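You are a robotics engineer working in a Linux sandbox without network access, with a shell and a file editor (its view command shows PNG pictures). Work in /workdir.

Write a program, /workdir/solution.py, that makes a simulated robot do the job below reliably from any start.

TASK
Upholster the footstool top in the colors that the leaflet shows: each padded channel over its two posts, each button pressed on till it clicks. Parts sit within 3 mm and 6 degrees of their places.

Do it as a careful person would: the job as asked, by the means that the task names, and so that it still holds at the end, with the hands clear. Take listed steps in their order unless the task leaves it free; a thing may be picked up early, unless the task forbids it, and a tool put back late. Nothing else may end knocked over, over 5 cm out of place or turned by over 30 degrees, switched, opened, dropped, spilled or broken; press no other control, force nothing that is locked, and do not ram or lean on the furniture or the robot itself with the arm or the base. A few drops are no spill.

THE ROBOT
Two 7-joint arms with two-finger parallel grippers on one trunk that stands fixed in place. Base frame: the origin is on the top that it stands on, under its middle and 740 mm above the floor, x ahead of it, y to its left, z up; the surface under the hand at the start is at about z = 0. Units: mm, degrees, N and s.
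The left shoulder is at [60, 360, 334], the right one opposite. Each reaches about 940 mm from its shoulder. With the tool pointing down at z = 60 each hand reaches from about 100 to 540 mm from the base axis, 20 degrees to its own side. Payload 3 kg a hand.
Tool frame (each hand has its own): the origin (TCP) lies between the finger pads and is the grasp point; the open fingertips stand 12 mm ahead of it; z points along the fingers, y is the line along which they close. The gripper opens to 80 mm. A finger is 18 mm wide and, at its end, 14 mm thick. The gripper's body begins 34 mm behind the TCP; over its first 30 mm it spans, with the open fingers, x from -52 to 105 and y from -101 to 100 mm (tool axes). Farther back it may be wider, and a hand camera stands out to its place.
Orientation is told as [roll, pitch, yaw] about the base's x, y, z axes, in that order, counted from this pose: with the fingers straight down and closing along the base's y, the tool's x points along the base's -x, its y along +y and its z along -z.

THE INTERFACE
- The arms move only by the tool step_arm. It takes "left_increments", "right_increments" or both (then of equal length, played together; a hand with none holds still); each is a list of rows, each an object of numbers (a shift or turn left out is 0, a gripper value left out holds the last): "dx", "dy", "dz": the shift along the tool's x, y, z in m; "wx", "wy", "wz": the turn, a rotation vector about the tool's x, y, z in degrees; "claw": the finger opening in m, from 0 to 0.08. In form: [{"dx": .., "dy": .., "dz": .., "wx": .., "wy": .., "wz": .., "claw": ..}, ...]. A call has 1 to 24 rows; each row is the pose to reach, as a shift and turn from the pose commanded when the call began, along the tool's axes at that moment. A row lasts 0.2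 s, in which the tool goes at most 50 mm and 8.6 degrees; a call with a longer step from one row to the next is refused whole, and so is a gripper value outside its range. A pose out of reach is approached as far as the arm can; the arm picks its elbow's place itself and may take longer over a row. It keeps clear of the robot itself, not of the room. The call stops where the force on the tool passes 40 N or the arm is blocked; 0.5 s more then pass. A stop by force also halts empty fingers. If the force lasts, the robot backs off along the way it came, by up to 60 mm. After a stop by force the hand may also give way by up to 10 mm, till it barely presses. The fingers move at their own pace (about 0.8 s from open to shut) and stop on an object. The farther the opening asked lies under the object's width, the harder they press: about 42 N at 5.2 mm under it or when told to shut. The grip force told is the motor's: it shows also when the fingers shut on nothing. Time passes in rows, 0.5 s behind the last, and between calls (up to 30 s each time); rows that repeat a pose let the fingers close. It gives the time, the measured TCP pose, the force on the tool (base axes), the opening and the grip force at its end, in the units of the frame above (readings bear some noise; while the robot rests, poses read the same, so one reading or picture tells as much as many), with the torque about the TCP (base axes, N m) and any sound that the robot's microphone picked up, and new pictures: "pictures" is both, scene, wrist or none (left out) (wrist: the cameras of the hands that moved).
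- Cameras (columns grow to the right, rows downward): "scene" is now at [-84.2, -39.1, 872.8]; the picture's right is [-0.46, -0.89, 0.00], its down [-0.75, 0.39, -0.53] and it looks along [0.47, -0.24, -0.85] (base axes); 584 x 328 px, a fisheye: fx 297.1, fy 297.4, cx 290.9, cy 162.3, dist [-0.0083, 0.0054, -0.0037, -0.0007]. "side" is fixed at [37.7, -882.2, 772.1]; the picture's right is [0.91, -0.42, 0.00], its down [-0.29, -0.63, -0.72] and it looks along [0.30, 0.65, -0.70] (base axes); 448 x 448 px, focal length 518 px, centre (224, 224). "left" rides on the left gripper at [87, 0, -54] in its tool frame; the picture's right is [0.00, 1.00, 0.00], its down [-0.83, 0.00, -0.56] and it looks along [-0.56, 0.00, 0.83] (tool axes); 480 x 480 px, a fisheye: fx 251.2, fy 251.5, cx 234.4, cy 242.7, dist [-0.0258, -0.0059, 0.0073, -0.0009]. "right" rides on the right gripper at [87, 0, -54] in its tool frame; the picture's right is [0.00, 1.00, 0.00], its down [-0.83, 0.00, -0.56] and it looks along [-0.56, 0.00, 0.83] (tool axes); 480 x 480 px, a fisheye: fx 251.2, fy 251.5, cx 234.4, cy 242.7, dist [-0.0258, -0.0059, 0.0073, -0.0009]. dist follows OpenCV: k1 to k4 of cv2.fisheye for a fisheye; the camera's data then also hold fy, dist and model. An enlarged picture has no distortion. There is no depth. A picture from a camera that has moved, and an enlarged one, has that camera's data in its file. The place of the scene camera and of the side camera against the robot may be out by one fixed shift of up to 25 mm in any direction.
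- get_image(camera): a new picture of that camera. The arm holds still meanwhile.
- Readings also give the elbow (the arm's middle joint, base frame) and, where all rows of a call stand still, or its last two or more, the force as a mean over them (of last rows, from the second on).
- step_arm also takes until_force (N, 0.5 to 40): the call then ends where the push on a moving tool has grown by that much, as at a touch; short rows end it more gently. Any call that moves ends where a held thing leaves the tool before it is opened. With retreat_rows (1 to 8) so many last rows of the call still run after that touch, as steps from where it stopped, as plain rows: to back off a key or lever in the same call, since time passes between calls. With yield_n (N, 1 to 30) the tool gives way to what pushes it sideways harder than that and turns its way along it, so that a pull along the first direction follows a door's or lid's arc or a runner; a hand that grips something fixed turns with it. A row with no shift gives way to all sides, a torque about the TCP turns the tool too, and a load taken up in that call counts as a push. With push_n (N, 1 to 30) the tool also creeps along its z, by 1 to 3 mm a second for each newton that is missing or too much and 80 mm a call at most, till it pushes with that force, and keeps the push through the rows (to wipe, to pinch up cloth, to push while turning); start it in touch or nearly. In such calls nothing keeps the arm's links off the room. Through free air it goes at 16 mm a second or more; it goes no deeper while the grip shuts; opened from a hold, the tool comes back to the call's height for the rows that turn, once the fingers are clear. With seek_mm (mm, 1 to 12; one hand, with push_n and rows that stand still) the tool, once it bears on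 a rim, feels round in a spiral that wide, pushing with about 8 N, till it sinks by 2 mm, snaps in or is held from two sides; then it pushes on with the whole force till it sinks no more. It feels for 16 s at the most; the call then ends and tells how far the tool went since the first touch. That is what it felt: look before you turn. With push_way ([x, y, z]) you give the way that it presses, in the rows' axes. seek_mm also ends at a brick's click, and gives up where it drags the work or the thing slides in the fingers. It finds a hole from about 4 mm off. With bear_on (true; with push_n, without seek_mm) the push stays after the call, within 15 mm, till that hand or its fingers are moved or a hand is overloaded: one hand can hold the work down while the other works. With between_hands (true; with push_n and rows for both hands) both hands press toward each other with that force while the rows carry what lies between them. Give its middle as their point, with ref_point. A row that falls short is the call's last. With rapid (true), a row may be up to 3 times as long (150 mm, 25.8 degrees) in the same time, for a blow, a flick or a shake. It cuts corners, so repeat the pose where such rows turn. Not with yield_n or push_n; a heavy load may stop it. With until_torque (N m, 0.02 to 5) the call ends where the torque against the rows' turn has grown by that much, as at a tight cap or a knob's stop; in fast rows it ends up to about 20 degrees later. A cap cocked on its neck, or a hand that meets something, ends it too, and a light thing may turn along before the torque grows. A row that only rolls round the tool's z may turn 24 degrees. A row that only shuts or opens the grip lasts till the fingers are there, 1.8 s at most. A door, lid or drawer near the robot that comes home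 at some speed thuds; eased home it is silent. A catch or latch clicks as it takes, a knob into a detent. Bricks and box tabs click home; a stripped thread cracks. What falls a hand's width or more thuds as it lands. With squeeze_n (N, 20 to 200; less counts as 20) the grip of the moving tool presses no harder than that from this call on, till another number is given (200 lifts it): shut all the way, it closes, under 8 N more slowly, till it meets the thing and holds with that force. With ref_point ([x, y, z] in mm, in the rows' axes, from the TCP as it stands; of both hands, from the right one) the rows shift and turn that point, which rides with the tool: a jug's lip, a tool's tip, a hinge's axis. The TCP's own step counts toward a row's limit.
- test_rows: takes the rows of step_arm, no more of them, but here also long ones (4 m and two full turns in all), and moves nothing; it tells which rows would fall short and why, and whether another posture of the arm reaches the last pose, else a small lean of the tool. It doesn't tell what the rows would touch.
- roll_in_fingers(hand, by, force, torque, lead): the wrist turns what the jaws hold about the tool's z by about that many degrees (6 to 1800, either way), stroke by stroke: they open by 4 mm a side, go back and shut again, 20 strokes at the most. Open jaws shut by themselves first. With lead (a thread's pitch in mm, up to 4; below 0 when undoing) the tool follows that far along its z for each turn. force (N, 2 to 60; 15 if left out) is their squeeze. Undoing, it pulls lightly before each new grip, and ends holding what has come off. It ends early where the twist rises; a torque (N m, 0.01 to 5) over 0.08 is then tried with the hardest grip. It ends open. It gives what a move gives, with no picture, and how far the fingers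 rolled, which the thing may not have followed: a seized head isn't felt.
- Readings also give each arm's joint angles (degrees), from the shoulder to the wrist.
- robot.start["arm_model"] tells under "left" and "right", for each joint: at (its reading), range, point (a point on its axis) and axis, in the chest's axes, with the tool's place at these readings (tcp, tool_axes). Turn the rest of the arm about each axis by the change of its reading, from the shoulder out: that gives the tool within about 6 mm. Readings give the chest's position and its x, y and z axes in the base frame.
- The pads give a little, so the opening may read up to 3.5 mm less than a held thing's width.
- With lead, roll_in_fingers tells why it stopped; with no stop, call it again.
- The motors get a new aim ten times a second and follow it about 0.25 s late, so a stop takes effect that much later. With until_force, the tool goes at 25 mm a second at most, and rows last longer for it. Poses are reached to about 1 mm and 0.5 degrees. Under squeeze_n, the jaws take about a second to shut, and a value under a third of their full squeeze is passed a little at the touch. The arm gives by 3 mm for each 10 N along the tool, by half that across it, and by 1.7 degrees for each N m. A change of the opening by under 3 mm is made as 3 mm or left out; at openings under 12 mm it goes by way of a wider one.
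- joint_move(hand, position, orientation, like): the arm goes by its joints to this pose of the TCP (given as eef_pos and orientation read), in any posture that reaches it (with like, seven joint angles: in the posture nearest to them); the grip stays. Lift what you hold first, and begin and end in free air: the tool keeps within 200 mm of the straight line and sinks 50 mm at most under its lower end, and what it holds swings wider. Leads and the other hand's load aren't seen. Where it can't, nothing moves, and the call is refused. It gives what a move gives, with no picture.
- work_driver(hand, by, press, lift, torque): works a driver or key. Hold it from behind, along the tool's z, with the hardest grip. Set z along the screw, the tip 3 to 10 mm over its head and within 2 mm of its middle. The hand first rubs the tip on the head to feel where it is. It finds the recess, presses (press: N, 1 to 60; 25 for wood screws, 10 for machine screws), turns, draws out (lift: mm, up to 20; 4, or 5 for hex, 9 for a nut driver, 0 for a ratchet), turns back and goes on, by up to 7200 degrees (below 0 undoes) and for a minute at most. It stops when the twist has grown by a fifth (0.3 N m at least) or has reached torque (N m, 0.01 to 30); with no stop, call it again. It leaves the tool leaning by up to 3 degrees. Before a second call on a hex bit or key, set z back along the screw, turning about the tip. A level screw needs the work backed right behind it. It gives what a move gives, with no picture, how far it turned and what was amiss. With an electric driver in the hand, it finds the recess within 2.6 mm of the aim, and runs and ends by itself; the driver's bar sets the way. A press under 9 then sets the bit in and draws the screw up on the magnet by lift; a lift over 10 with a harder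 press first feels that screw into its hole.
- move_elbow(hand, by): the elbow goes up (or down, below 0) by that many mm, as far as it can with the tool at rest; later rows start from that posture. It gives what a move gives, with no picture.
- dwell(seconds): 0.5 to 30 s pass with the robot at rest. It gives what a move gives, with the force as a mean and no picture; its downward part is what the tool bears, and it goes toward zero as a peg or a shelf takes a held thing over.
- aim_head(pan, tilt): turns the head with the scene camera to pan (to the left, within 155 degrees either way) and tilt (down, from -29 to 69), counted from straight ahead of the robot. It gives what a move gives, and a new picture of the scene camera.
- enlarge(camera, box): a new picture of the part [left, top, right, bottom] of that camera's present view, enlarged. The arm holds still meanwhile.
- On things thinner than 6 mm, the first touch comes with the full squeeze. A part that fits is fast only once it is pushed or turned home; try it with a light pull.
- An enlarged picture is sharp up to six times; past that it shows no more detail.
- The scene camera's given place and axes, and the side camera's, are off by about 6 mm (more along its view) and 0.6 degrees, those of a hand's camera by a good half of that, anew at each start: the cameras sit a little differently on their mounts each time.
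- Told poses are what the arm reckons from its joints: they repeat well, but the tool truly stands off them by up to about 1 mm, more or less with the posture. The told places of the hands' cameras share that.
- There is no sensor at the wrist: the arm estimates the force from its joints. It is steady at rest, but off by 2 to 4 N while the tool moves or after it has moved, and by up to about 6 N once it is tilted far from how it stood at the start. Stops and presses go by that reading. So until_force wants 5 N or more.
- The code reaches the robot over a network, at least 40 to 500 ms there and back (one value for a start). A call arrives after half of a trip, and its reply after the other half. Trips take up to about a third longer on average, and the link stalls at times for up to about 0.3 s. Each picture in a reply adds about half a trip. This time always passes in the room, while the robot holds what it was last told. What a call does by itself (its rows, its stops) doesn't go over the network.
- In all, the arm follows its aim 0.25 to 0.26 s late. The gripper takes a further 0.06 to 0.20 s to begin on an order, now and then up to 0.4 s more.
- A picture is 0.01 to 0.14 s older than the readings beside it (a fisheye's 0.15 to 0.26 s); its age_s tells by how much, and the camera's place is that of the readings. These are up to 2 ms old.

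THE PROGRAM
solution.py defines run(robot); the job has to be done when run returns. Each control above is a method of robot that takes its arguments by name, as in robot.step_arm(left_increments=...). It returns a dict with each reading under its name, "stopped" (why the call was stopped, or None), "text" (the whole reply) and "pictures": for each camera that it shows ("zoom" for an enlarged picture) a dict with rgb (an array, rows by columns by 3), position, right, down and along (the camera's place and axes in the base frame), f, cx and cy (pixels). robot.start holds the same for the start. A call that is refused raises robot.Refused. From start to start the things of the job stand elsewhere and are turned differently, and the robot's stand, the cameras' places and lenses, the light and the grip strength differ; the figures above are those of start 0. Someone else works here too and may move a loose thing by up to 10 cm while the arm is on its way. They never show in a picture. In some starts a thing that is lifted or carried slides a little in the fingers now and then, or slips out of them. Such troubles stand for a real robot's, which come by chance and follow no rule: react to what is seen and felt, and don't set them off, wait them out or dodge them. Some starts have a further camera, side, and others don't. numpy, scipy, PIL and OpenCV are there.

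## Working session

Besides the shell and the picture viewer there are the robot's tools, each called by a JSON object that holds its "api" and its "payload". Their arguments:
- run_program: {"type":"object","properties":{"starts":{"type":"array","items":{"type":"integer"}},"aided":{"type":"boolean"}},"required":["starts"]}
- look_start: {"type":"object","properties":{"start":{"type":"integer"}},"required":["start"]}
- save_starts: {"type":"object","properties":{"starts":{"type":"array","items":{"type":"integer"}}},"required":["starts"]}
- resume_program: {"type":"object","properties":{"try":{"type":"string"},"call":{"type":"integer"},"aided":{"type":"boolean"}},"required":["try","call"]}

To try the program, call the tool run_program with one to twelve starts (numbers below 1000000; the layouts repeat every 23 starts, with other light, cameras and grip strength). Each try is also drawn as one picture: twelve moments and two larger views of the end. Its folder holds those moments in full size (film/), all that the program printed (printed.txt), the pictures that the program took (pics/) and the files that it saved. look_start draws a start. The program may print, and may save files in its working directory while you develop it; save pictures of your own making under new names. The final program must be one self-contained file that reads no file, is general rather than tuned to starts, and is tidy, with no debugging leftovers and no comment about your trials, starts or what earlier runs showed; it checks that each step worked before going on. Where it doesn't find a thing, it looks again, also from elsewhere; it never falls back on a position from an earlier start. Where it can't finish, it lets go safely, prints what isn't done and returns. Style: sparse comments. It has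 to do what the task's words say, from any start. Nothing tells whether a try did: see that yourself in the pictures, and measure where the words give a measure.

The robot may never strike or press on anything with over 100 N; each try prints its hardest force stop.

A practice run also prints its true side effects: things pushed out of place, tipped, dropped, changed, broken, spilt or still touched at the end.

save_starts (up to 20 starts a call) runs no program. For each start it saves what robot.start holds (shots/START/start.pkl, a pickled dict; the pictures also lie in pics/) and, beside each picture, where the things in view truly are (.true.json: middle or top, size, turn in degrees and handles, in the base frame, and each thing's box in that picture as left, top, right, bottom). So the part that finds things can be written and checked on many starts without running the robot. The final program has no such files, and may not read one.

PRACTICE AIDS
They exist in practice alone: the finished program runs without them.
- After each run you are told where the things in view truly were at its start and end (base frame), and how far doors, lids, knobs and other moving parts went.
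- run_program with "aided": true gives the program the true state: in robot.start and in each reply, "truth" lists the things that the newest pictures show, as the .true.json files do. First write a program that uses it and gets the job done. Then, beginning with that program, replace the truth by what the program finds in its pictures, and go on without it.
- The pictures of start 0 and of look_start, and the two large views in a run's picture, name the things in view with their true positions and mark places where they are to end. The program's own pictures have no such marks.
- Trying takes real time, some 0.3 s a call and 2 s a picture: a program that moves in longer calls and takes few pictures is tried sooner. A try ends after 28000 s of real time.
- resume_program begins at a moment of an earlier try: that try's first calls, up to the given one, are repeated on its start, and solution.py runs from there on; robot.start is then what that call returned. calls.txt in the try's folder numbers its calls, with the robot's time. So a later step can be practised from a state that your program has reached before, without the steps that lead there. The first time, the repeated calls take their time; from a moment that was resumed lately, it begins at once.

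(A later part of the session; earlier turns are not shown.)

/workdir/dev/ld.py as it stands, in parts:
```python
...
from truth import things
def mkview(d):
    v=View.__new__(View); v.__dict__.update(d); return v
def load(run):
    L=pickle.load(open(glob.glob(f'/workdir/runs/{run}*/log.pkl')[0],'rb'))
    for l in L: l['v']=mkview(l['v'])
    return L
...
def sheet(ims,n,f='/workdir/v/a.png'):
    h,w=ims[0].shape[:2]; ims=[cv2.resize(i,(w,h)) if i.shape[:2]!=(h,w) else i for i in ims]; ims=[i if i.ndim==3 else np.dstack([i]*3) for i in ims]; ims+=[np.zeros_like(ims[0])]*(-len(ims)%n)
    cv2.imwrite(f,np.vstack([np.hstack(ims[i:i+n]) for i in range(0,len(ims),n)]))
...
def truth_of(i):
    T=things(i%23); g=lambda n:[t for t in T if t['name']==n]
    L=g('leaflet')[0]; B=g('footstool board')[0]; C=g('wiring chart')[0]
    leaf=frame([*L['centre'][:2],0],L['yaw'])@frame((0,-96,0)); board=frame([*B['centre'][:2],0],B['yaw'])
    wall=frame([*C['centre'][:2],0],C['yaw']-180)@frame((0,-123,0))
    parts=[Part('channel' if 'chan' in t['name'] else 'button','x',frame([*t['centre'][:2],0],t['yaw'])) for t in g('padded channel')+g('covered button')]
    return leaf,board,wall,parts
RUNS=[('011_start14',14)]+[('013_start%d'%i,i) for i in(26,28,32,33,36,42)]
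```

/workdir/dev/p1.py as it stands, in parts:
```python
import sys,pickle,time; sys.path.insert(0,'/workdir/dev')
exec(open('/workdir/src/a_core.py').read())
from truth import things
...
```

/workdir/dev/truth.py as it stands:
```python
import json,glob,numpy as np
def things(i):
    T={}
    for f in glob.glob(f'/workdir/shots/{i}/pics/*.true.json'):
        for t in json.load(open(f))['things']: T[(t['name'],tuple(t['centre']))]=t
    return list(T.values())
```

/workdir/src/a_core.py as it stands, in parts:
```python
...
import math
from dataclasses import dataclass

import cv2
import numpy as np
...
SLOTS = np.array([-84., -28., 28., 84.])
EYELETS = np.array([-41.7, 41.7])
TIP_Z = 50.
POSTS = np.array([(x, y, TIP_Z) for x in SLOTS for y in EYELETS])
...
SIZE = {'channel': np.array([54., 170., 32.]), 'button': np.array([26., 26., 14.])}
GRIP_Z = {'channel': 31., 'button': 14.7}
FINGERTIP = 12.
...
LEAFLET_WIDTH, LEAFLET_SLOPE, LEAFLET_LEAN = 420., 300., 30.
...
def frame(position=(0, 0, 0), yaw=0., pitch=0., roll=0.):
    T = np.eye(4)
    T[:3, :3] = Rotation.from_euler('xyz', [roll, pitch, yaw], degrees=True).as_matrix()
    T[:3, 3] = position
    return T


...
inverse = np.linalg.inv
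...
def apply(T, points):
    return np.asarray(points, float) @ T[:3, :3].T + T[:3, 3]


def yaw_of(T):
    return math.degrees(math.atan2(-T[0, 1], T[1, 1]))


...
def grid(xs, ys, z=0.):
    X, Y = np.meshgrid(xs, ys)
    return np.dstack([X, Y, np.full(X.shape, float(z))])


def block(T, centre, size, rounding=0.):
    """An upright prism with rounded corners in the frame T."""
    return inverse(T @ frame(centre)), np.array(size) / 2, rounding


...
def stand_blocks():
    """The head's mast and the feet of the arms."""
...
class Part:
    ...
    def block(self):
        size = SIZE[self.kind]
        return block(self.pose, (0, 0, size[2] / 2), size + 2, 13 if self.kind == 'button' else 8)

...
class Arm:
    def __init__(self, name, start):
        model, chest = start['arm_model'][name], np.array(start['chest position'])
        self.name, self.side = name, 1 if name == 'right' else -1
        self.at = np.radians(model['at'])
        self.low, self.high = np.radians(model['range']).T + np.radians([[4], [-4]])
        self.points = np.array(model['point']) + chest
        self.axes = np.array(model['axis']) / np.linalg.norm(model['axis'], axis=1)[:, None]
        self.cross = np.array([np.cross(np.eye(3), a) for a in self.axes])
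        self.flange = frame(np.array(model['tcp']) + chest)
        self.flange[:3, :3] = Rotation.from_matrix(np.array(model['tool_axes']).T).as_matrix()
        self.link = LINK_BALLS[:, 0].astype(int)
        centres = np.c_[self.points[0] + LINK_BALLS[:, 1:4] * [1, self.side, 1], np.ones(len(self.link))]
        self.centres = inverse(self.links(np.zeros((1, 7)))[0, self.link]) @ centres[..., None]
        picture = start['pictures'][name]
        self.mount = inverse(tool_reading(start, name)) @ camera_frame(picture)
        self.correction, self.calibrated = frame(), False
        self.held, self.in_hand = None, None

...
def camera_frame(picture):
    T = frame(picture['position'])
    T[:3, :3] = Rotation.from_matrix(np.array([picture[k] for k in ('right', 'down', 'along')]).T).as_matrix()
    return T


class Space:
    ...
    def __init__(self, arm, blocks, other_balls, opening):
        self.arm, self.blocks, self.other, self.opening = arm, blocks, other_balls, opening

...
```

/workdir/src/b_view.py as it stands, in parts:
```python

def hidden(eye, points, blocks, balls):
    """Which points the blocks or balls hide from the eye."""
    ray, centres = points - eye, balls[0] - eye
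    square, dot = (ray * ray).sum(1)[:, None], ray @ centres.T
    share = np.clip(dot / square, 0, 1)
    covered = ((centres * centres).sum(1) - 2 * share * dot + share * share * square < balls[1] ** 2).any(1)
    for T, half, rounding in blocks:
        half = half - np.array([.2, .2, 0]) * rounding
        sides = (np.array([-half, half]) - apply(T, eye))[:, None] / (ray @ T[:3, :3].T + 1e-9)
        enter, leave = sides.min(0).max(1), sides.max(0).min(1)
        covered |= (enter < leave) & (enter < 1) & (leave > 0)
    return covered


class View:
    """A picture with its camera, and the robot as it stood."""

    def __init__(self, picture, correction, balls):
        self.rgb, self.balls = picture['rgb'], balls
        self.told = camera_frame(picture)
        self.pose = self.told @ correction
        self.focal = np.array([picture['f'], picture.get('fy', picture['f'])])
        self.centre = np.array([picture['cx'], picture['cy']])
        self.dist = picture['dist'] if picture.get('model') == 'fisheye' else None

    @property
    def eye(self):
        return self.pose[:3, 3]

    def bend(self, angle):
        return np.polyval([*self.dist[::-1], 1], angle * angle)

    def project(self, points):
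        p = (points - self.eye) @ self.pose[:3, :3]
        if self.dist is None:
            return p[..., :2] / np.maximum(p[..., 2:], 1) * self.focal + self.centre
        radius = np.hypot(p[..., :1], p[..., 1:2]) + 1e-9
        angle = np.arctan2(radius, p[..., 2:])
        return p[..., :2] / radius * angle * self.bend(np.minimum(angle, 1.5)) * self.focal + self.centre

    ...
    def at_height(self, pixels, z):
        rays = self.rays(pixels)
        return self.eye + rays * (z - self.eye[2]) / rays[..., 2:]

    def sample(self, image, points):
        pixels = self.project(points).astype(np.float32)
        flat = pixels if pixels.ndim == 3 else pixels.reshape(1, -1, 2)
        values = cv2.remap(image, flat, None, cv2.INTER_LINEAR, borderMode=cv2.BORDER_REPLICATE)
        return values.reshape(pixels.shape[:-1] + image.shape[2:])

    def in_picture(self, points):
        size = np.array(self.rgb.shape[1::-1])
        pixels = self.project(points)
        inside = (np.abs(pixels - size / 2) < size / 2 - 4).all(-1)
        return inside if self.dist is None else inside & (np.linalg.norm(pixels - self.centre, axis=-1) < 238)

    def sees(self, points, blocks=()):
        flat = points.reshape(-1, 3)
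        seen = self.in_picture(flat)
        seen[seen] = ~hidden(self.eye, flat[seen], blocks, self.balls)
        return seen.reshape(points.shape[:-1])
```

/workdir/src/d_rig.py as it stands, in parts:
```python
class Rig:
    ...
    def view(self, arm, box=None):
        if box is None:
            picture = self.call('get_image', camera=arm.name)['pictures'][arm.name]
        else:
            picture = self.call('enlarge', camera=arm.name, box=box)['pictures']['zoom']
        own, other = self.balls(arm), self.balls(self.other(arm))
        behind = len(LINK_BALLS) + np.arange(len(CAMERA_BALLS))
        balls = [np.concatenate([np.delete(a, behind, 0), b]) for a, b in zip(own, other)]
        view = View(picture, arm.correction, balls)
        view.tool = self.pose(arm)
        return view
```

View /workdir/v/a.png

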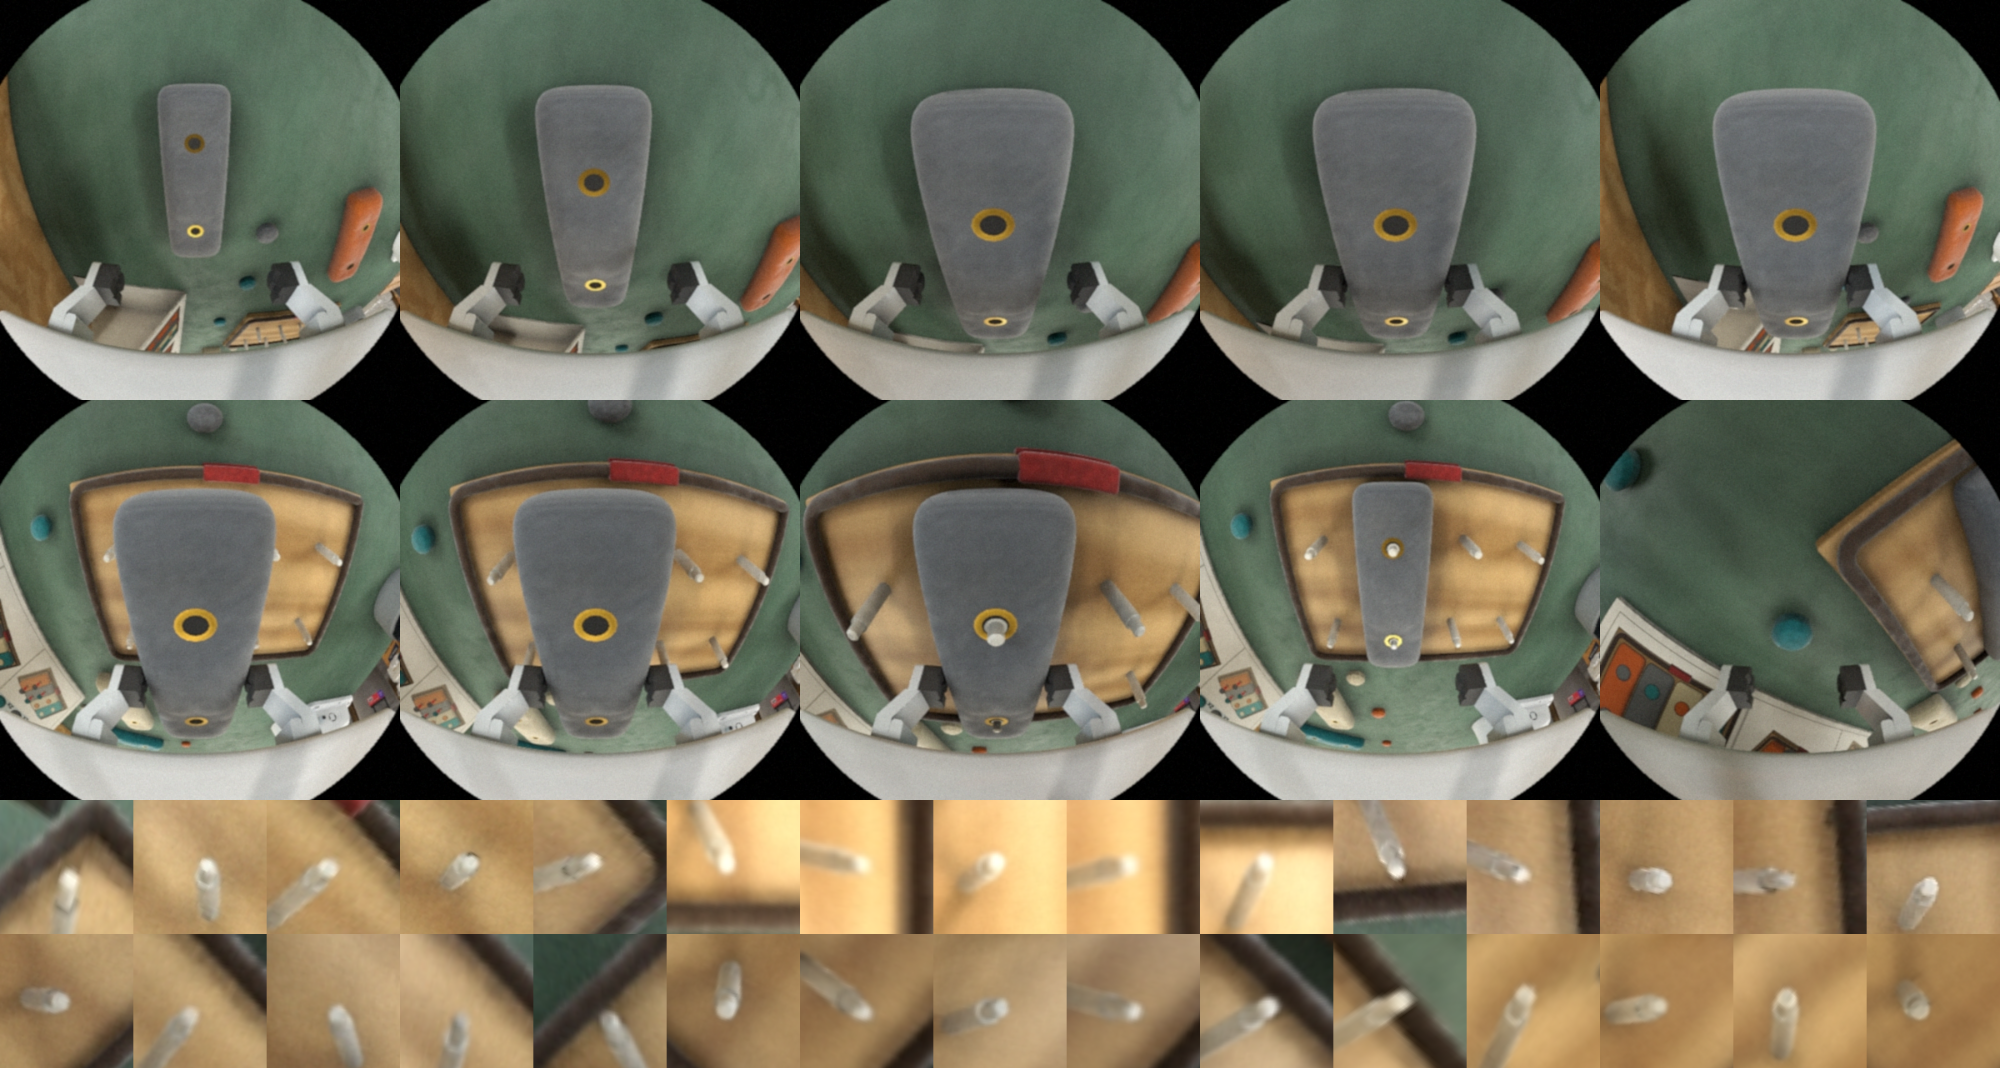

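```bash
cd /workdir; cat > dev/g3.py <<'E'
exec(open('/workdir/dev/ld.py').read())
L=pickle.load(open('runs/007_start20/log.pkl','rb'))
sheet([L[k]['pic']['rgb'][...,::-1] for k in (11,13,14,15,16,17,18,21)],4)
E
python3 dev/g3.py
```

```text
(no output)
```

View /workdir/v/a.png

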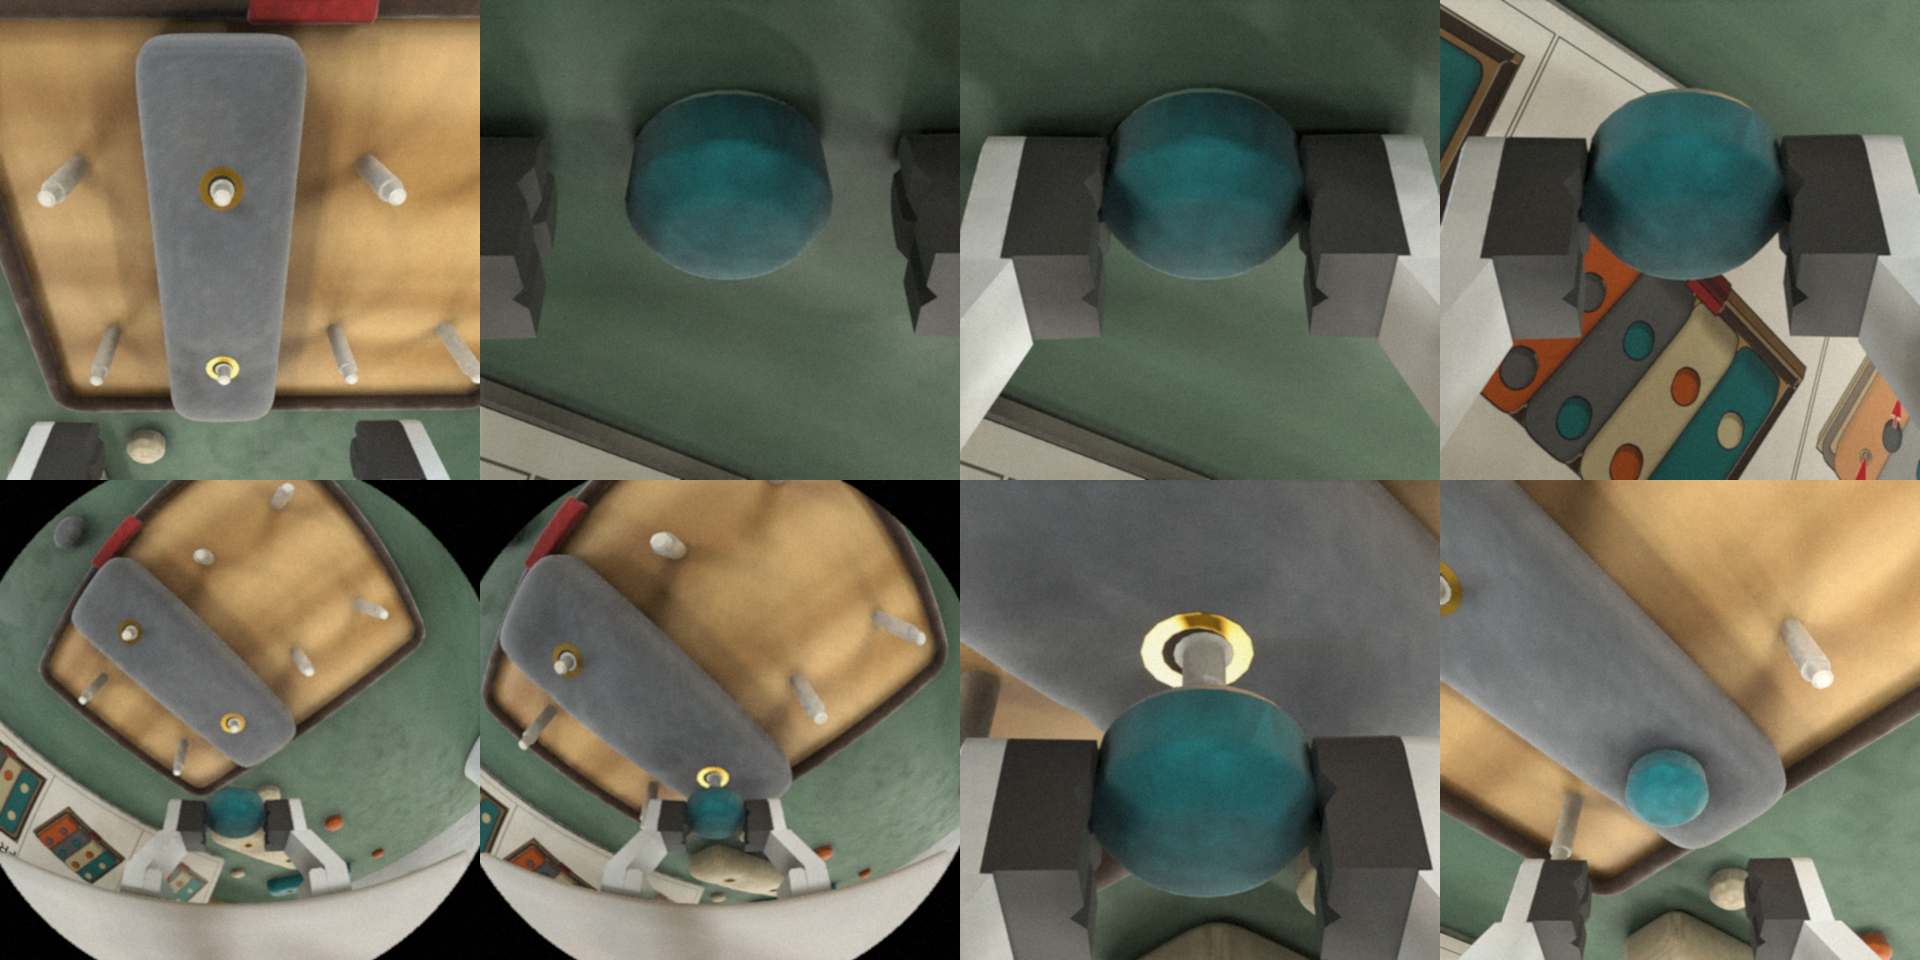

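```bash
cd /workdir && python3 - <<'E'
s=open('src/a_core.py').read()
s=s.replace("from dataclasses import dataclass\n","from dataclasses import dataclass\nfrom functools import cached_property\n")
s=s.replace("GRIP_Z = {","EYELET_Z = 29.7\nGRIP_Z = {")
open('src/a_core.py','w').write(s)
s=open('src/b_view.py').read()
s=s.replace('''    def __init__(self, picture, correction, balls):
        self.rgb, self.balls = picture['rgb'], balls
        self.told = camera_frame(picture)
        self.pose = self.told @ correction
''','''    def __init__(self, picture, arm, balls):
        self.rgb, self.arm, self.balls = picture['rgb'], arm, balls
        self.told = camera_frame(picture)
''').replace('''    @property
    def eye(self):''','''    @property
    def pose(self):
        return self.told @ self.arm.correction

    @property
    def eye(self):''')
s=s.replace("    def sample(self, image, points):\n        pixels = self.project(points).astype(np.float32)\n        flat = pixels if pixels.ndim == 3 else pixels.reshape(1, -1, 2)\n        values = cv2.remap(image, flat, None, cv2.INTER_LINEAR, borderMode=cv2.BORDER_REPLICATE)\n        return values.reshape(pixels.shape[:-1] + image.shape[2:])\n",
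"    def sample(self, image, points):\n        return at_pixels(image, self.project(points))\n")
s=s.replace('''def hidden(''','''def ramp(x, zero, one):
    return np.clip((x - zero) / (one - zero), 0, 1)


def at_pixels(image, pixels):
    flat = pixels.astype(np.float32) if pixels.ndim == 3 else pixels.astype(np.float32).reshape(1, -1, 2)
    values = cv2.remap(image, flat, None, cv2.INTER_LINEAR, borderMode=cv2.BORDER_REPLICATE)
    return values.reshape(pixels.shape[:-1] + image.shape[2:])


def hidden(''')
s=s.replace("        self.told = camera_frame(picture)\n","        self.told = camera_frame(picture)\n        self.maps = {}\n")
s+='''
    @cached_property
    def clear(self):
        """Mask of the pixels that show the table top rather than the robot."""
        pixels = grid(*(np.arange(1.5, n, 4) for n in self.rgb.shape[1::-1]))[..., :2]
        rays = self.rays(pixels)
        points = self.eye + rays * np.clip(self.eye[2] / np.maximum(-rays[..., 2:], 1e-3), 1, 900)
        mask = self.sees(points, stand_blocks()).astype(np.float32)
        return cv2.resize(mask, self.rgb.shape[1::-1], interpolation=cv2.INTER_NEAREST)

    @cached_property
    def logs(self):
        return np.log(cv2.GaussianBlur(self.rgb.astype(np.float32), (0, 0), .7) + 10)

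    @cached_property
    def chroma(self):
        """Log red and log blue against green, counted from the colour of the mat."""
        chroma = self.logs[..., ::2] - self.logs[..., 1:2]
        pixels = chroma[(self.clear > 0) & (self.logs[..., 1] > 3.7)]
        if self.arm.mat is None:
            pixels = pixels[(pixels[:, 0] < -.06) & (pixels[:, 0] > -.5) & (pixels[:, 1] < -.02)]
            self.arm.mat = np.median(pixels, 0) if len(pixels) > 5000 else None
        mat = np.array([-.22, -.15]) if self.arm.mat is None else self.arm.mat
        near = pixels[np.linalg.norm(pixels - mat, axis=1) < .07]
        return chroma - (np.median(near, 0) if len(near) > 8000 else mat).astype(np.float32)

    def like(self, name):
        """How much each pixel looks like that material, from 0 to 1."""
        if name not in self.maps:
            self.maps[name] = self.likeness(name).astype(np.float32)
        return self.maps[name]

    def likeness(self, name):
        if name == 'mat':
            return ramp(np.linalg.norm(self.chroma * [1, 1.3], axis=-1), .19, .09)
        if name == 'dark':
            light = self.logs.mean(-1)
            return ramp(cv2.morphologyEx(light, cv2.MORPH_BLACKHAT, np.ones((31, 31))), .15, .5)
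        if name == 'other':
            return 1 - self.like('paper')
        tone, least, most, spread = TONES[name]
        length = math.hypot(*tone)
        along = self.chroma @ np.array(tone) / length ** 2
        across = np.abs(self.chroma @ np.array([tone[1], -tone[0]])) / length
        return ramp(along, least - .15, least + .15) * ramp(along, most + .2, most - .2) * ramp(
            across, 1.3 * spread, .7 * spread)
'''
s=s.replace("def ramp(",'''# Colour against the mat's; the least and most of it, as shares; the spread across it.
TONES = {'teal': ((-.36, .17), .3, 3., .14), 'cream': ((.25, -.04), .55, 1.75, .1),
         'grey': ((.18, .15), .55, 1.7, .09), 'orange': ((.76, -.38), .7, 2., .27),
         'paper': ((.22, .05), .55, 1.6, .11), 'wood': ((.43, -.26), .6, 1.7, .13),
         'tag': ((.9, .08), .55, 2., .2)}
COLOURS = ('teal', 'cream', 'grey', 'orange')


def ramp(''',1)
open('src/b_view.py','w').write(s)
s=open('src/d_rig.py').read()
s=s.replace("View(picture, arm.correction, balls)","View(picture, arm, balls)")
open('src/d_rig.py','w').write(s)
s=open('src/a_core.py').read()
s=s.replace("self.correction, self.calibrated = frame(), False","self.correction, self.calibrated, self.mat = frame(), False, None")
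open('src/a_core.py','w').write(s)
s=open('dev/ld.py').read()
s=s.replace('''def mkview(d):
    v=View.__new__(View); v.__dict__.update(d); return v
''','''from types import SimpleNamespace as NS
def mkview(d,arm):
    v=View.__new__(View); v.__dict__.update({k:x for k,x in d.items() if k not in('pose','clear','logs','chroma')}); v.arm=arm; v.maps={}; return v
''').replace("    for l in L: l['v']=mkview(l['v'])","    A={h:NS(correction=frame(),mat=None,name=h) for h in('left','right')}\n    for l in L: l['v']=mkview(l['v'],A[l['arm']])")
open('dev/ld.py','w').write(s)
E
cat > src/c_find.py <<'E'


def outline(half_x, half_y, z, count):
    t = np.linspace(-1, 1, count)
    return np.array([p for u in t for s in (-1, 1) for p in ((u * half_x, s * half_y, z), (s * half_x, u * half_y, z))])


def agreement(view, terms, poses, blur=0.):
    """For each (x, y, yaw): how well the terms (material, points, weight) fit, and how much of them is in view."""
    cos, sin = np.cos(np.radians(poses[:, 2:])), np.sin(np.radians(poses[:, 2:]))
    total, seen = np.zeros(len(poses)), np.zeros(len(poses))
    for name, points, weight in terms:
        if len(points):
            if (name, blur) not in view.maps:
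                image = np.dstack([view.like(name) * view.clear, view.clear])
                view.maps[name, blur] = cv2.GaussianBlur(image, (0, 0), blur) if blur else image
            x, y, z = np.transpose(points)
            world = np.dstack([poses[:, :1] + cos * x - sin * y, poses[:, 1:2] + sin * x + cos * y, 0 * cos + z])
            values = weight * view.sample(view.maps[name, blur], world).sum(1)
            total, seen = total + values[:, 0], seen + values[:, 1]
    return total, seen


def search(sights, ranges, origin=None):
    """The pose within the ranges of x, y and yaw at which the terms fit best in all (view, terms); and that fit."""
    origin = frame() if origin is None else origin
    weight = sum(len(points) * w for _, terms in sights for _, points, w in terms) / len(sights) + 1e-9

    def fit(local, blur):
        poses = np.c_[apply(origin, local * [1, 1, 0])[:, :2], local[:, 2] + yaw_of(origin)]
        total, seen = np.sum([agreement(view, terms, poses, blur) for view, terms in sights], 0)
        return total / np.maximum(seen, .6 * weight)

    poses = np.array(list(itertools.product(*ranges)), float)
    scores = np.concatenate([fit(chunk, 3.) for chunk in np.array_split(poses, 1 + len(poses) // 8000)])
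    best = poses[np.argsort(-scores)[:12]]
    step = np.array([r[1] - r[0] if len(r) > 1 else 0 for r in ranges], float)
    around = np.array(list(itertools.product((0, -1, 1), repeat=3)))
    for share, blur in ((.5, 2.), (.5, 2.), (.25, 1.), (.25, 1.), (.12, 1.), (.12, 1.), (.06, 1.)):
        tries = best[:, None] + around * step * share
        scores = fit(tries.reshape(-1, 3), blur).reshape(len(best), -1)
        best = tries[np.arange(len(best)), scores.argmax(1)]
    x, y, yaw = best[scores.max(1).argmax()]
    return origin @ frame((x, y, 0), yaw), scores.max()


def visible_terms(view, terms, pose, blocks):
    return [(name, points[view.sees(apply(pose, points), blocks)], weight) for name, points, weight in terms]


def face_of(leaflet):
    return leaflet @ frame(roll=90 - LEAFLET_LEAN)


def leaflet_blocks(leaflet):
    face = face_of(leaflet)
    return [block(face, (0, LEAFLET_SLOPE / 2, -2), (LEAFLET_WIDTH + 6, LEAFLET_SLOPE + 8, 10)),
            block(leaflet, (0, 97, 0), (LEAFLET_WIDTH + 2, 194, 5)), block(leaflet, (0, 130, 50), (256, 134, 100)),
            block(face, (0, 150, -35), (256, 240, 70))]


def wall_blocks(wall):
    """The partition at the back of the bench, and the taller things behind it."""
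    return [block(wall, (0, 297, 100), (4000, 600, 270)), block(wall, (0, 350, 200), (4000, 600, 420))]


def board_blocks(board):
    return [block(board, (0, 0, 0), (259, 203, 46))] + [
        block(board, (x, y, 25), (10, 10, 52), 5) for x, y, _ in POSTS]


def find_leaflet(views, near=None):
    def border(inset):
        half = LEAFLET_WIDTH / 2 - inset
        return apply(face_of(frame()), [(x, inset, 0) for x in np.linspace(-half, half, 10)] + [
            (s * half, y, 0) for s in (-1, 1) for y in np.linspace(30, LEAFLET_SLOPE - 20, 6)])

    terms = [('paper', border(5), 1), ('other', border(-5), 1)]
    if near is not None:
        return search([(v, terms) for v in views], [np.arange(-8, 9, 4)] * 2 + [np.arange(-2, 3)], near)
    terms += [('paper', border(13)[::2], .5), ('other', border(-16)[::2], .5)]
    ranges = np.arange(180, 720, 14), np.arange(-420, 421, 14), np.arange(-150, -14, 5)
    return search([(v, terms) for v in views], ranges)


def find_wall(views, leaflet):
    xs = np.arange(-580, 581, 12)
    terms = [('mat', grid(xs, [-3, -9])[:, :].reshape(-1, 3), 1),
             ('wood', np.array([(x, 0, z) for x in xs for z in (5, 15)]), 1)]
    guess = leaflet @ frame((0, 225, 0))
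    facing = [v for v in views if apply(inverse(guess), v.eye)[1] < -80]
    sights = [(v, visible_terms(v, terms, guess, leaflet_blocks(leaflet))) for v in facing]
    return search(sights, ([0], np.arange(-40, 100, 6), np.arange(-10, 10.1, .8)), guess)


def board_terms(channels):
    """What the board looks like with these channel colours (None where the slot is empty)."""
    terms = [('mat', outline(140, 112, 0, 5), 1), ('dark', outline(121.5, 94.5, 20, 6), 1),
             ('tag', np.array([(x, -95, 22) for x in (-13, 0, 13)], float), 2)]
    for x, colour in zip(SLOTS, channels):
        points = grid((x - 17, x + 17), (-70, 0, 70), 44 if colour else 14).reshape(-1, 3)
        terms.append((colour or 'wood', points, 1))
    return terms


def peak(score, step, centre=None, within=np.inf):
    """The offset of a map's highest value from its middle, and that value."""
    offsets = grid(*((np.arange(n) - (n - 1) / 2) * step for n in score.shape[::-1]))[..., :2]
    allowed = True if centre is None else np.linalg.norm(offsets - centre, axis=-1) <= within
    index = np.unravel_index(np.where(allowed, score, -9).argmax(), score.shape)
    return offsets[index], score[index]


PATCH_STEP = .25


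def patch(half):
    ticks = np.arange(-round(half / PATCH_STEP), round(half / PATCH_STEP) + 1) * PATCH_STEP
    return grid(ticks, ticks)


def correlate(image, template, mask=None):
    mask = None if mask is None else mask.astype(np.float32)
    template = cv2.GaussianBlur(template.astype(np.float32), (0, 0), .4 / PATCH_STEP)
    score = cv2.matchTemplate(image.astype(np.float32), template, cv2.TM_CCOEFF_NORMED, mask=mask)
    return np.nan_to_num(score, posinf=0, neginf=0).clip(-1, 1)


def post_scores(view, tip, covered, reach):
    """A map of how well a post's tip fits at each offset, for a bare post or one that stands in an eyelet."""
    cells, logs = patch(13)[..., :2], view.sample(view.logs, tip + patch(13 + reach))

    def disc(z, radius):
        share = (view.eye[2] - tip[2]) / (view.eye[2] - z)
        return np.linalg.norm(cells - (view.eye - tip)[:2] * (1 - share), axis=-1) < radius * share

    pin = np.any([disc(z, 2.75) for z in np.linspace(44, TIP_Z, 5)], 0)
    if not covered:
        post = pin | np.any([disc(z, 4) for z in np.arange(14, 45, 2)], 0)
        near = cv2.dilate(post.astype(np.uint8), np.ones((21, 21)))
        return correlate(logs[..., 2] - .6 * logs[..., 0], post + .3 * disc(TIP_Z, 2.75), near)
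    metal = pin | disc(44, 4)
    ring = correlate(logs[..., 0] - logs[..., 2], disc(44, 7.8) & ~disc(44, 5) & ~pin, disc(44, 9))
    near = cv2.dilate(pin.astype(np.uint8), np.ones((9, 9))) | disc(44, 6.5)
    return .7 * correlate(logs[..., 2], metal + .3 * disc(TIP_Z, 2.75), near) + .3 * cv2.dilate(ring, np.ones((9, 9)))


def find_tips(view, board, covered, blocks=(), reach=9.):
    """Pixels of the post tips by post number; covered tells of each open post whether a channel is on it."""
    maps = {}
    for k, state in covered.items():
        tip = apply(board, POSTS[k])
        rim = tip + [(5, 0, 0), (-5, 0, 0), (0, 5, 0), (0, -5, 0)]
        if view.sees(rim, blocks).all() and np.linalg.norm((tip - view.eye)[:2]) < 1.8 * (view.eye[2] - tip[2]):
            maps[k] = post_scores(view, tip, state, reach)
    if not maps:
        return {}
    common = peak(sum(cv2.dilate(m, np.ones((9, 9))) for m in maps.values()), PATCH_STEP)[0]
    found = {k: peak(m, PATCH_STEP, common, 4) for k, m in maps.items()}
    return {k: view.project(apply(board, POSTS[k]) + [*offset, 0])
            for k, (offset, score) in found.items() if score > .5}


def fit_board(sights, board, arm=None):
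    """Fits the board to the tips in (view, tips), and the camera's mount too if an arm is given.

    Gives the pose and the errors of the tips."""
    def moved(x):
        if arm:
            arm.correction = frame(x[4:7], *x[7:])
        return board @ frame((x[0], x[1], x[3]), x[2])

    def errors(x):
        posts = apply(moved(x), POSTS)
        return np.array([(view.at_height(pixel, posts[k, 2]) - posts[k])[:2]
                         for view, tips in sights for k, pixel in tips.items()])

    spread = np.array([30, 30, 5, .01, 4, 4, 4, .5, .5, .5] if arm else [30, 30, 1, .7])
    x = least_squares(lambda x: np.r_[errors(x).ravel(), .3 * x / spread], 0 * spread,
                      loss='soft_l1', f_scale=.4).x
    return moved(x), np.linalg.norm(errors(x), axis=1)


def rounded(kind):
    """Points whose convex hull is the part."""
    turn = np.radians(np.arange(0, 360, 15))
    ring = np.c_[np.cos(turn), np.sin(turn)]
    if kind == 'button':
        return np.array([(*p * r, z) for r, z in ((12.7, 0), (12.9, 8), (10, 11.5), (5, 13.6)) for p in ring])
    return np.array([(*(p * r + np.sign(p + 1e-6) * [15, y]), z) for r, z in ((10, 1), (12, 7), (12, 24), (5, 31))
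                     for y in (0, 40, 73) for p in ring])


SHAPE = {kind: rounded(kind) for kind in SIZE}
COMPASS = np.array([(math.cos(a), math.sin(a)) for a in np.linspace(0, math.tau, 24, endpoint=False)])


def fit_blob(view, contour, kind, z):
    """The pose at height z whose outline matches the blob's, and the misfit in mm."""
    size = SIZE[kind]
    spots = view.at_height(contour, z + size[2] * .55)
    (x, y), (a, b), angle = cv2.minAreaRect(spots[:, :2].astype(np.float32))
    if not (.6 * size[0] < min(a, b) < 1.9 * size[0] and .7 * size[1] < max(a, b) < size[1] + 45):
        return None, np.inf
    extent = (contour @ COMPASS.T).max(0)
    start = frame((x, y, z), angle + 90 * (a > b))
    scale = np.linalg.norm(start[:3, 3] - view.eye) / view.focal[0]

    def misfit(v):
        pixels = view.project(apply(start @ frame((v[0], v[1], 0), v[2]), SHAPE[kind]))
        return np.r_[((pixels @ COMPASS.T).max(0) + v[3] - extent) * scale, .05 * v[2], 1.5 * (v[3] + .5) * scale]

    v = least_squares(misfit, np.zeros(4), loss='soft_l1', max_nfev=12).x
    return start @ frame((v[0], v[1], 0), v[2]), np.sqrt(np.mean(misfit(v) ** 2)) / (1 + scale / 2)


def find_parts(view, blocks, levels=lambda spot: (0.,)):
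    """The channels and buttons that lie in full view; levels gives the heights a thing may rest at there."""
    parts = []
    for colour in COLOURS:
        mask = cv2.morphologyEx((view.like(colour) * view.clear > .5).astype(np.uint8), cv2.MORPH_OPEN, np.ones((3, 3)))
        for contour in cv2.findContours(mask, cv2.RETR_EXTERNAL, cv2.CHAIN_APPROX_NONE)[0]:
            area, hull = cv2.contourArea(contour), cv2.convexHull(contour)
            pixels = contour[:, 0].astype(float)
            if area < 25 or area < .75 * cv2.contourArea(hull) or (view.rays(pixels)[:, 2] > -.2).any():
                continue
            spot = view.at_height(pixels.mean(0), 10)
            if np.linalg.norm(spot - view.eye) > 760:
                continue
            fits = [(*fit_blob(view, pixels, kind, z), kind) for kind in SIZE for z in levels(spot)]
            pose, misfit, kind = min(fits, key=lambda f: f[1])
            if misfit > (1.6 if kind == 'button' else 3.) or not view.sees(apply(pose, [(0, 0, 14)]), blocks)[0]:
                continue
            halo = pixels + (pixels - pixels.mean(0)) * (.7 if kind == 'button' else .2)
            on_mat = at_pixels(view.like('mat'), halo).mean()
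            if on_mat > .35 or pose[2, 3] > 0:
                nearness = view.eye[2] / np.sum((pose[:3, 3] - view.eye) ** 2)
                parts.append(Part(kind, colour, pose, 500 * nearness * min(1, area / 100) / (1 + misfit)))
    return parts


def find_eyelets(view, channel, reach=7.):
    """Pixels of the channel's two eyelets, or None for one that does not show."""
    radius, pixels = np.linalg.norm(patch(10)[..., :2], axis=-1), []
    for y in EYELETS:
        centre = np.array([0, y, EYELET_Z])
        logs = view.sample(view.logs, apply(channel, centre + patch(10 + reach)))
        ring, hole = (radius > 5) & (radius < 8), radius <= 5
        score = correlate(logs[..., 0] - logs[..., 2], ring, radius < 7.5) + correlate(logs[..., 0], ~hole, radius < 7.5)
        score += np.abs(correlate(logs[..., 0] - logs[..., 2], radius < 8, radius > 5.5))
        offset, best = peak(score, PATCH_STEP)
        spot = apply(channel, centre + [*offset, 0])
        pixels.append(view.project(spot) if best > 1.6 and view.in_picture(spot) else None)
    return pixels
E
cat > dev/t1.py <<'E'
exec(open('/workdir/dev/ld.py').read())
def err(A,B,mod=360): 
    D=inverse(B)@A; return '(%.1f %.1f %.1f°)'%(D[0,3],D[1,3],(yaw_of(D)+mod/2)%mod-mod/2)
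for run,i in RUNS[1:]:
    leaf,board,wall,parts=truth_of(i); L=load(run); g=lambda *t:[l['v'] for l in L if l['tag'] in t]
    t0=time.time(); lf,s=find_leaflet(g('over')); t1=time.time()
    b,sb=search([(v,board_terms([None]*4)) for v in g('over')],(np.arange(100,620,14),np.arange(-400,400,14),np.arange(0,360,10))); t2=time.time()
    print(i,'leaf',err(lf,leaf),round(s,2),'board',err(b,board),round(sb,2),'t',round(t1-t0,1),round(t2-t1,1))
    V=g('cal'); a=V[0].arm
    b,sb=search([(v,board_terms([None]*4)) for v in V],[np.arange(-12,13,6)]*2+[np.arange(-4,5,2)],b)
    for it in range(2):
        S=[(v,find_tips(v,b,dict.fromkeys(range(8),False))) for v in V]; b,e=fit_board(S,b,a)
    print('  cal',err(b,board),len(e),np.round(np.percentile(e,[50,90,100]),2),np.round(a.correction[:3,3],1),np.round(Rotation.from_matrix(a.correction[:3,:3]).as_rotvec(degrees=True),2))
    V=[v for v in g('over','survey','panel','cal') if v.arm is a]
    lf,s=find_leaflet([v for v in V if apply(inverse(face_of(lf)),v.eye)[2]>100],lf); w,sw=find_wall(V,lf); print('  leaf',err(lf,leaf),round(s,2),'wall',err(w,wall),round(sw,2))
E
python3 dev/t1.py
```

```text
26 leaf (-1.7 -1.1 -0.5°) 0.95 board (1.7 0.1 -1.5°) 0.83 t 0.4 0.5
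  cal (-1.2 -1.3 -0.8°) 22 [0.59 1.45 1.95] [-1.1 -0.2 -4.2] [-0.38 -0.31 -0.11]
  leaf (-0.5 -1.9 -0.8°) 0.83 wall (19.9 -5.2 -0.1°) 0.69
28 leaf (-0.5 1.0 0.6°) 0.93 board (0.5 3.7 -1.2°) 0.75 t 0.4 0.4
  cal (-1.6 0.7 0.7°) 23 [0.34 0.55 0.99] [3.7 0.4 2.2] [-0.1  -0.29 -0.26]
  leaf (-3.0 1.7 0.8°) 0.88 wall (-19.7 -8.6 0.2°) 0.55
32 leaf (-2.2 -1.8 -0.4°) 0.96 board (-0.5 -1.9 -0.4°) 0.92 t 0.4 0.5
  cal (-0.8 0.2 -0.4°) 24 [0.28 0.59 0.83] [-3.3  0.3 -3.7] [-0.4   0.08  0.12]
  leaf (1.3 1.4 -0.2°) 0.88 wall (16.2 -6.4 -0.3°) 0.74
33 leaf (0.1 0.4 -0.3°) 0.97 board (-1.7 -5.5 1.1°) 0.86 t 0.3 0.4
  cal (-1.7 -1.5 -0.2°) 24 [0.2  0.74 1.24] [ 0.4  0.9 -5.4] [-0.24 -0.08 -0.07]
  leaf (-1.9 0.2 -0.6°) 0.83 wall (0.3 -5.7 -0.2°) 0.7
36 leaf (-1.9 -0.3 -0.3°) 0.94 board (2.2 -1.1 1.4°) 0.87 t 0.3 0.4
  cal (-1.6 0.9 0.6°) 24 [0.29 0.75 1.73] [-1.  -0.5  2.5] [0.08 0.03 0.04]
  leaf (-2.4 -1.3 -0.4°) 0.89 wall (-50.2 -9.1 -0.5°) 0.57
42 leaf (-0.7 -6.0 -1.3°) 0.91 board (-1.9 6.2 0.0°) 0.84 t 0.5 0.6
  cal (-1.3 -0.9 0.3°) 24 [0.31 0.64 1.04] [2.3 0.3 7.3] [-0.4   0.18  0.  ]
  leaf (-1.4 -0.7 -0.8°) 0.85 wall (-18.1 -6.1 -0.2°) 0.73
```

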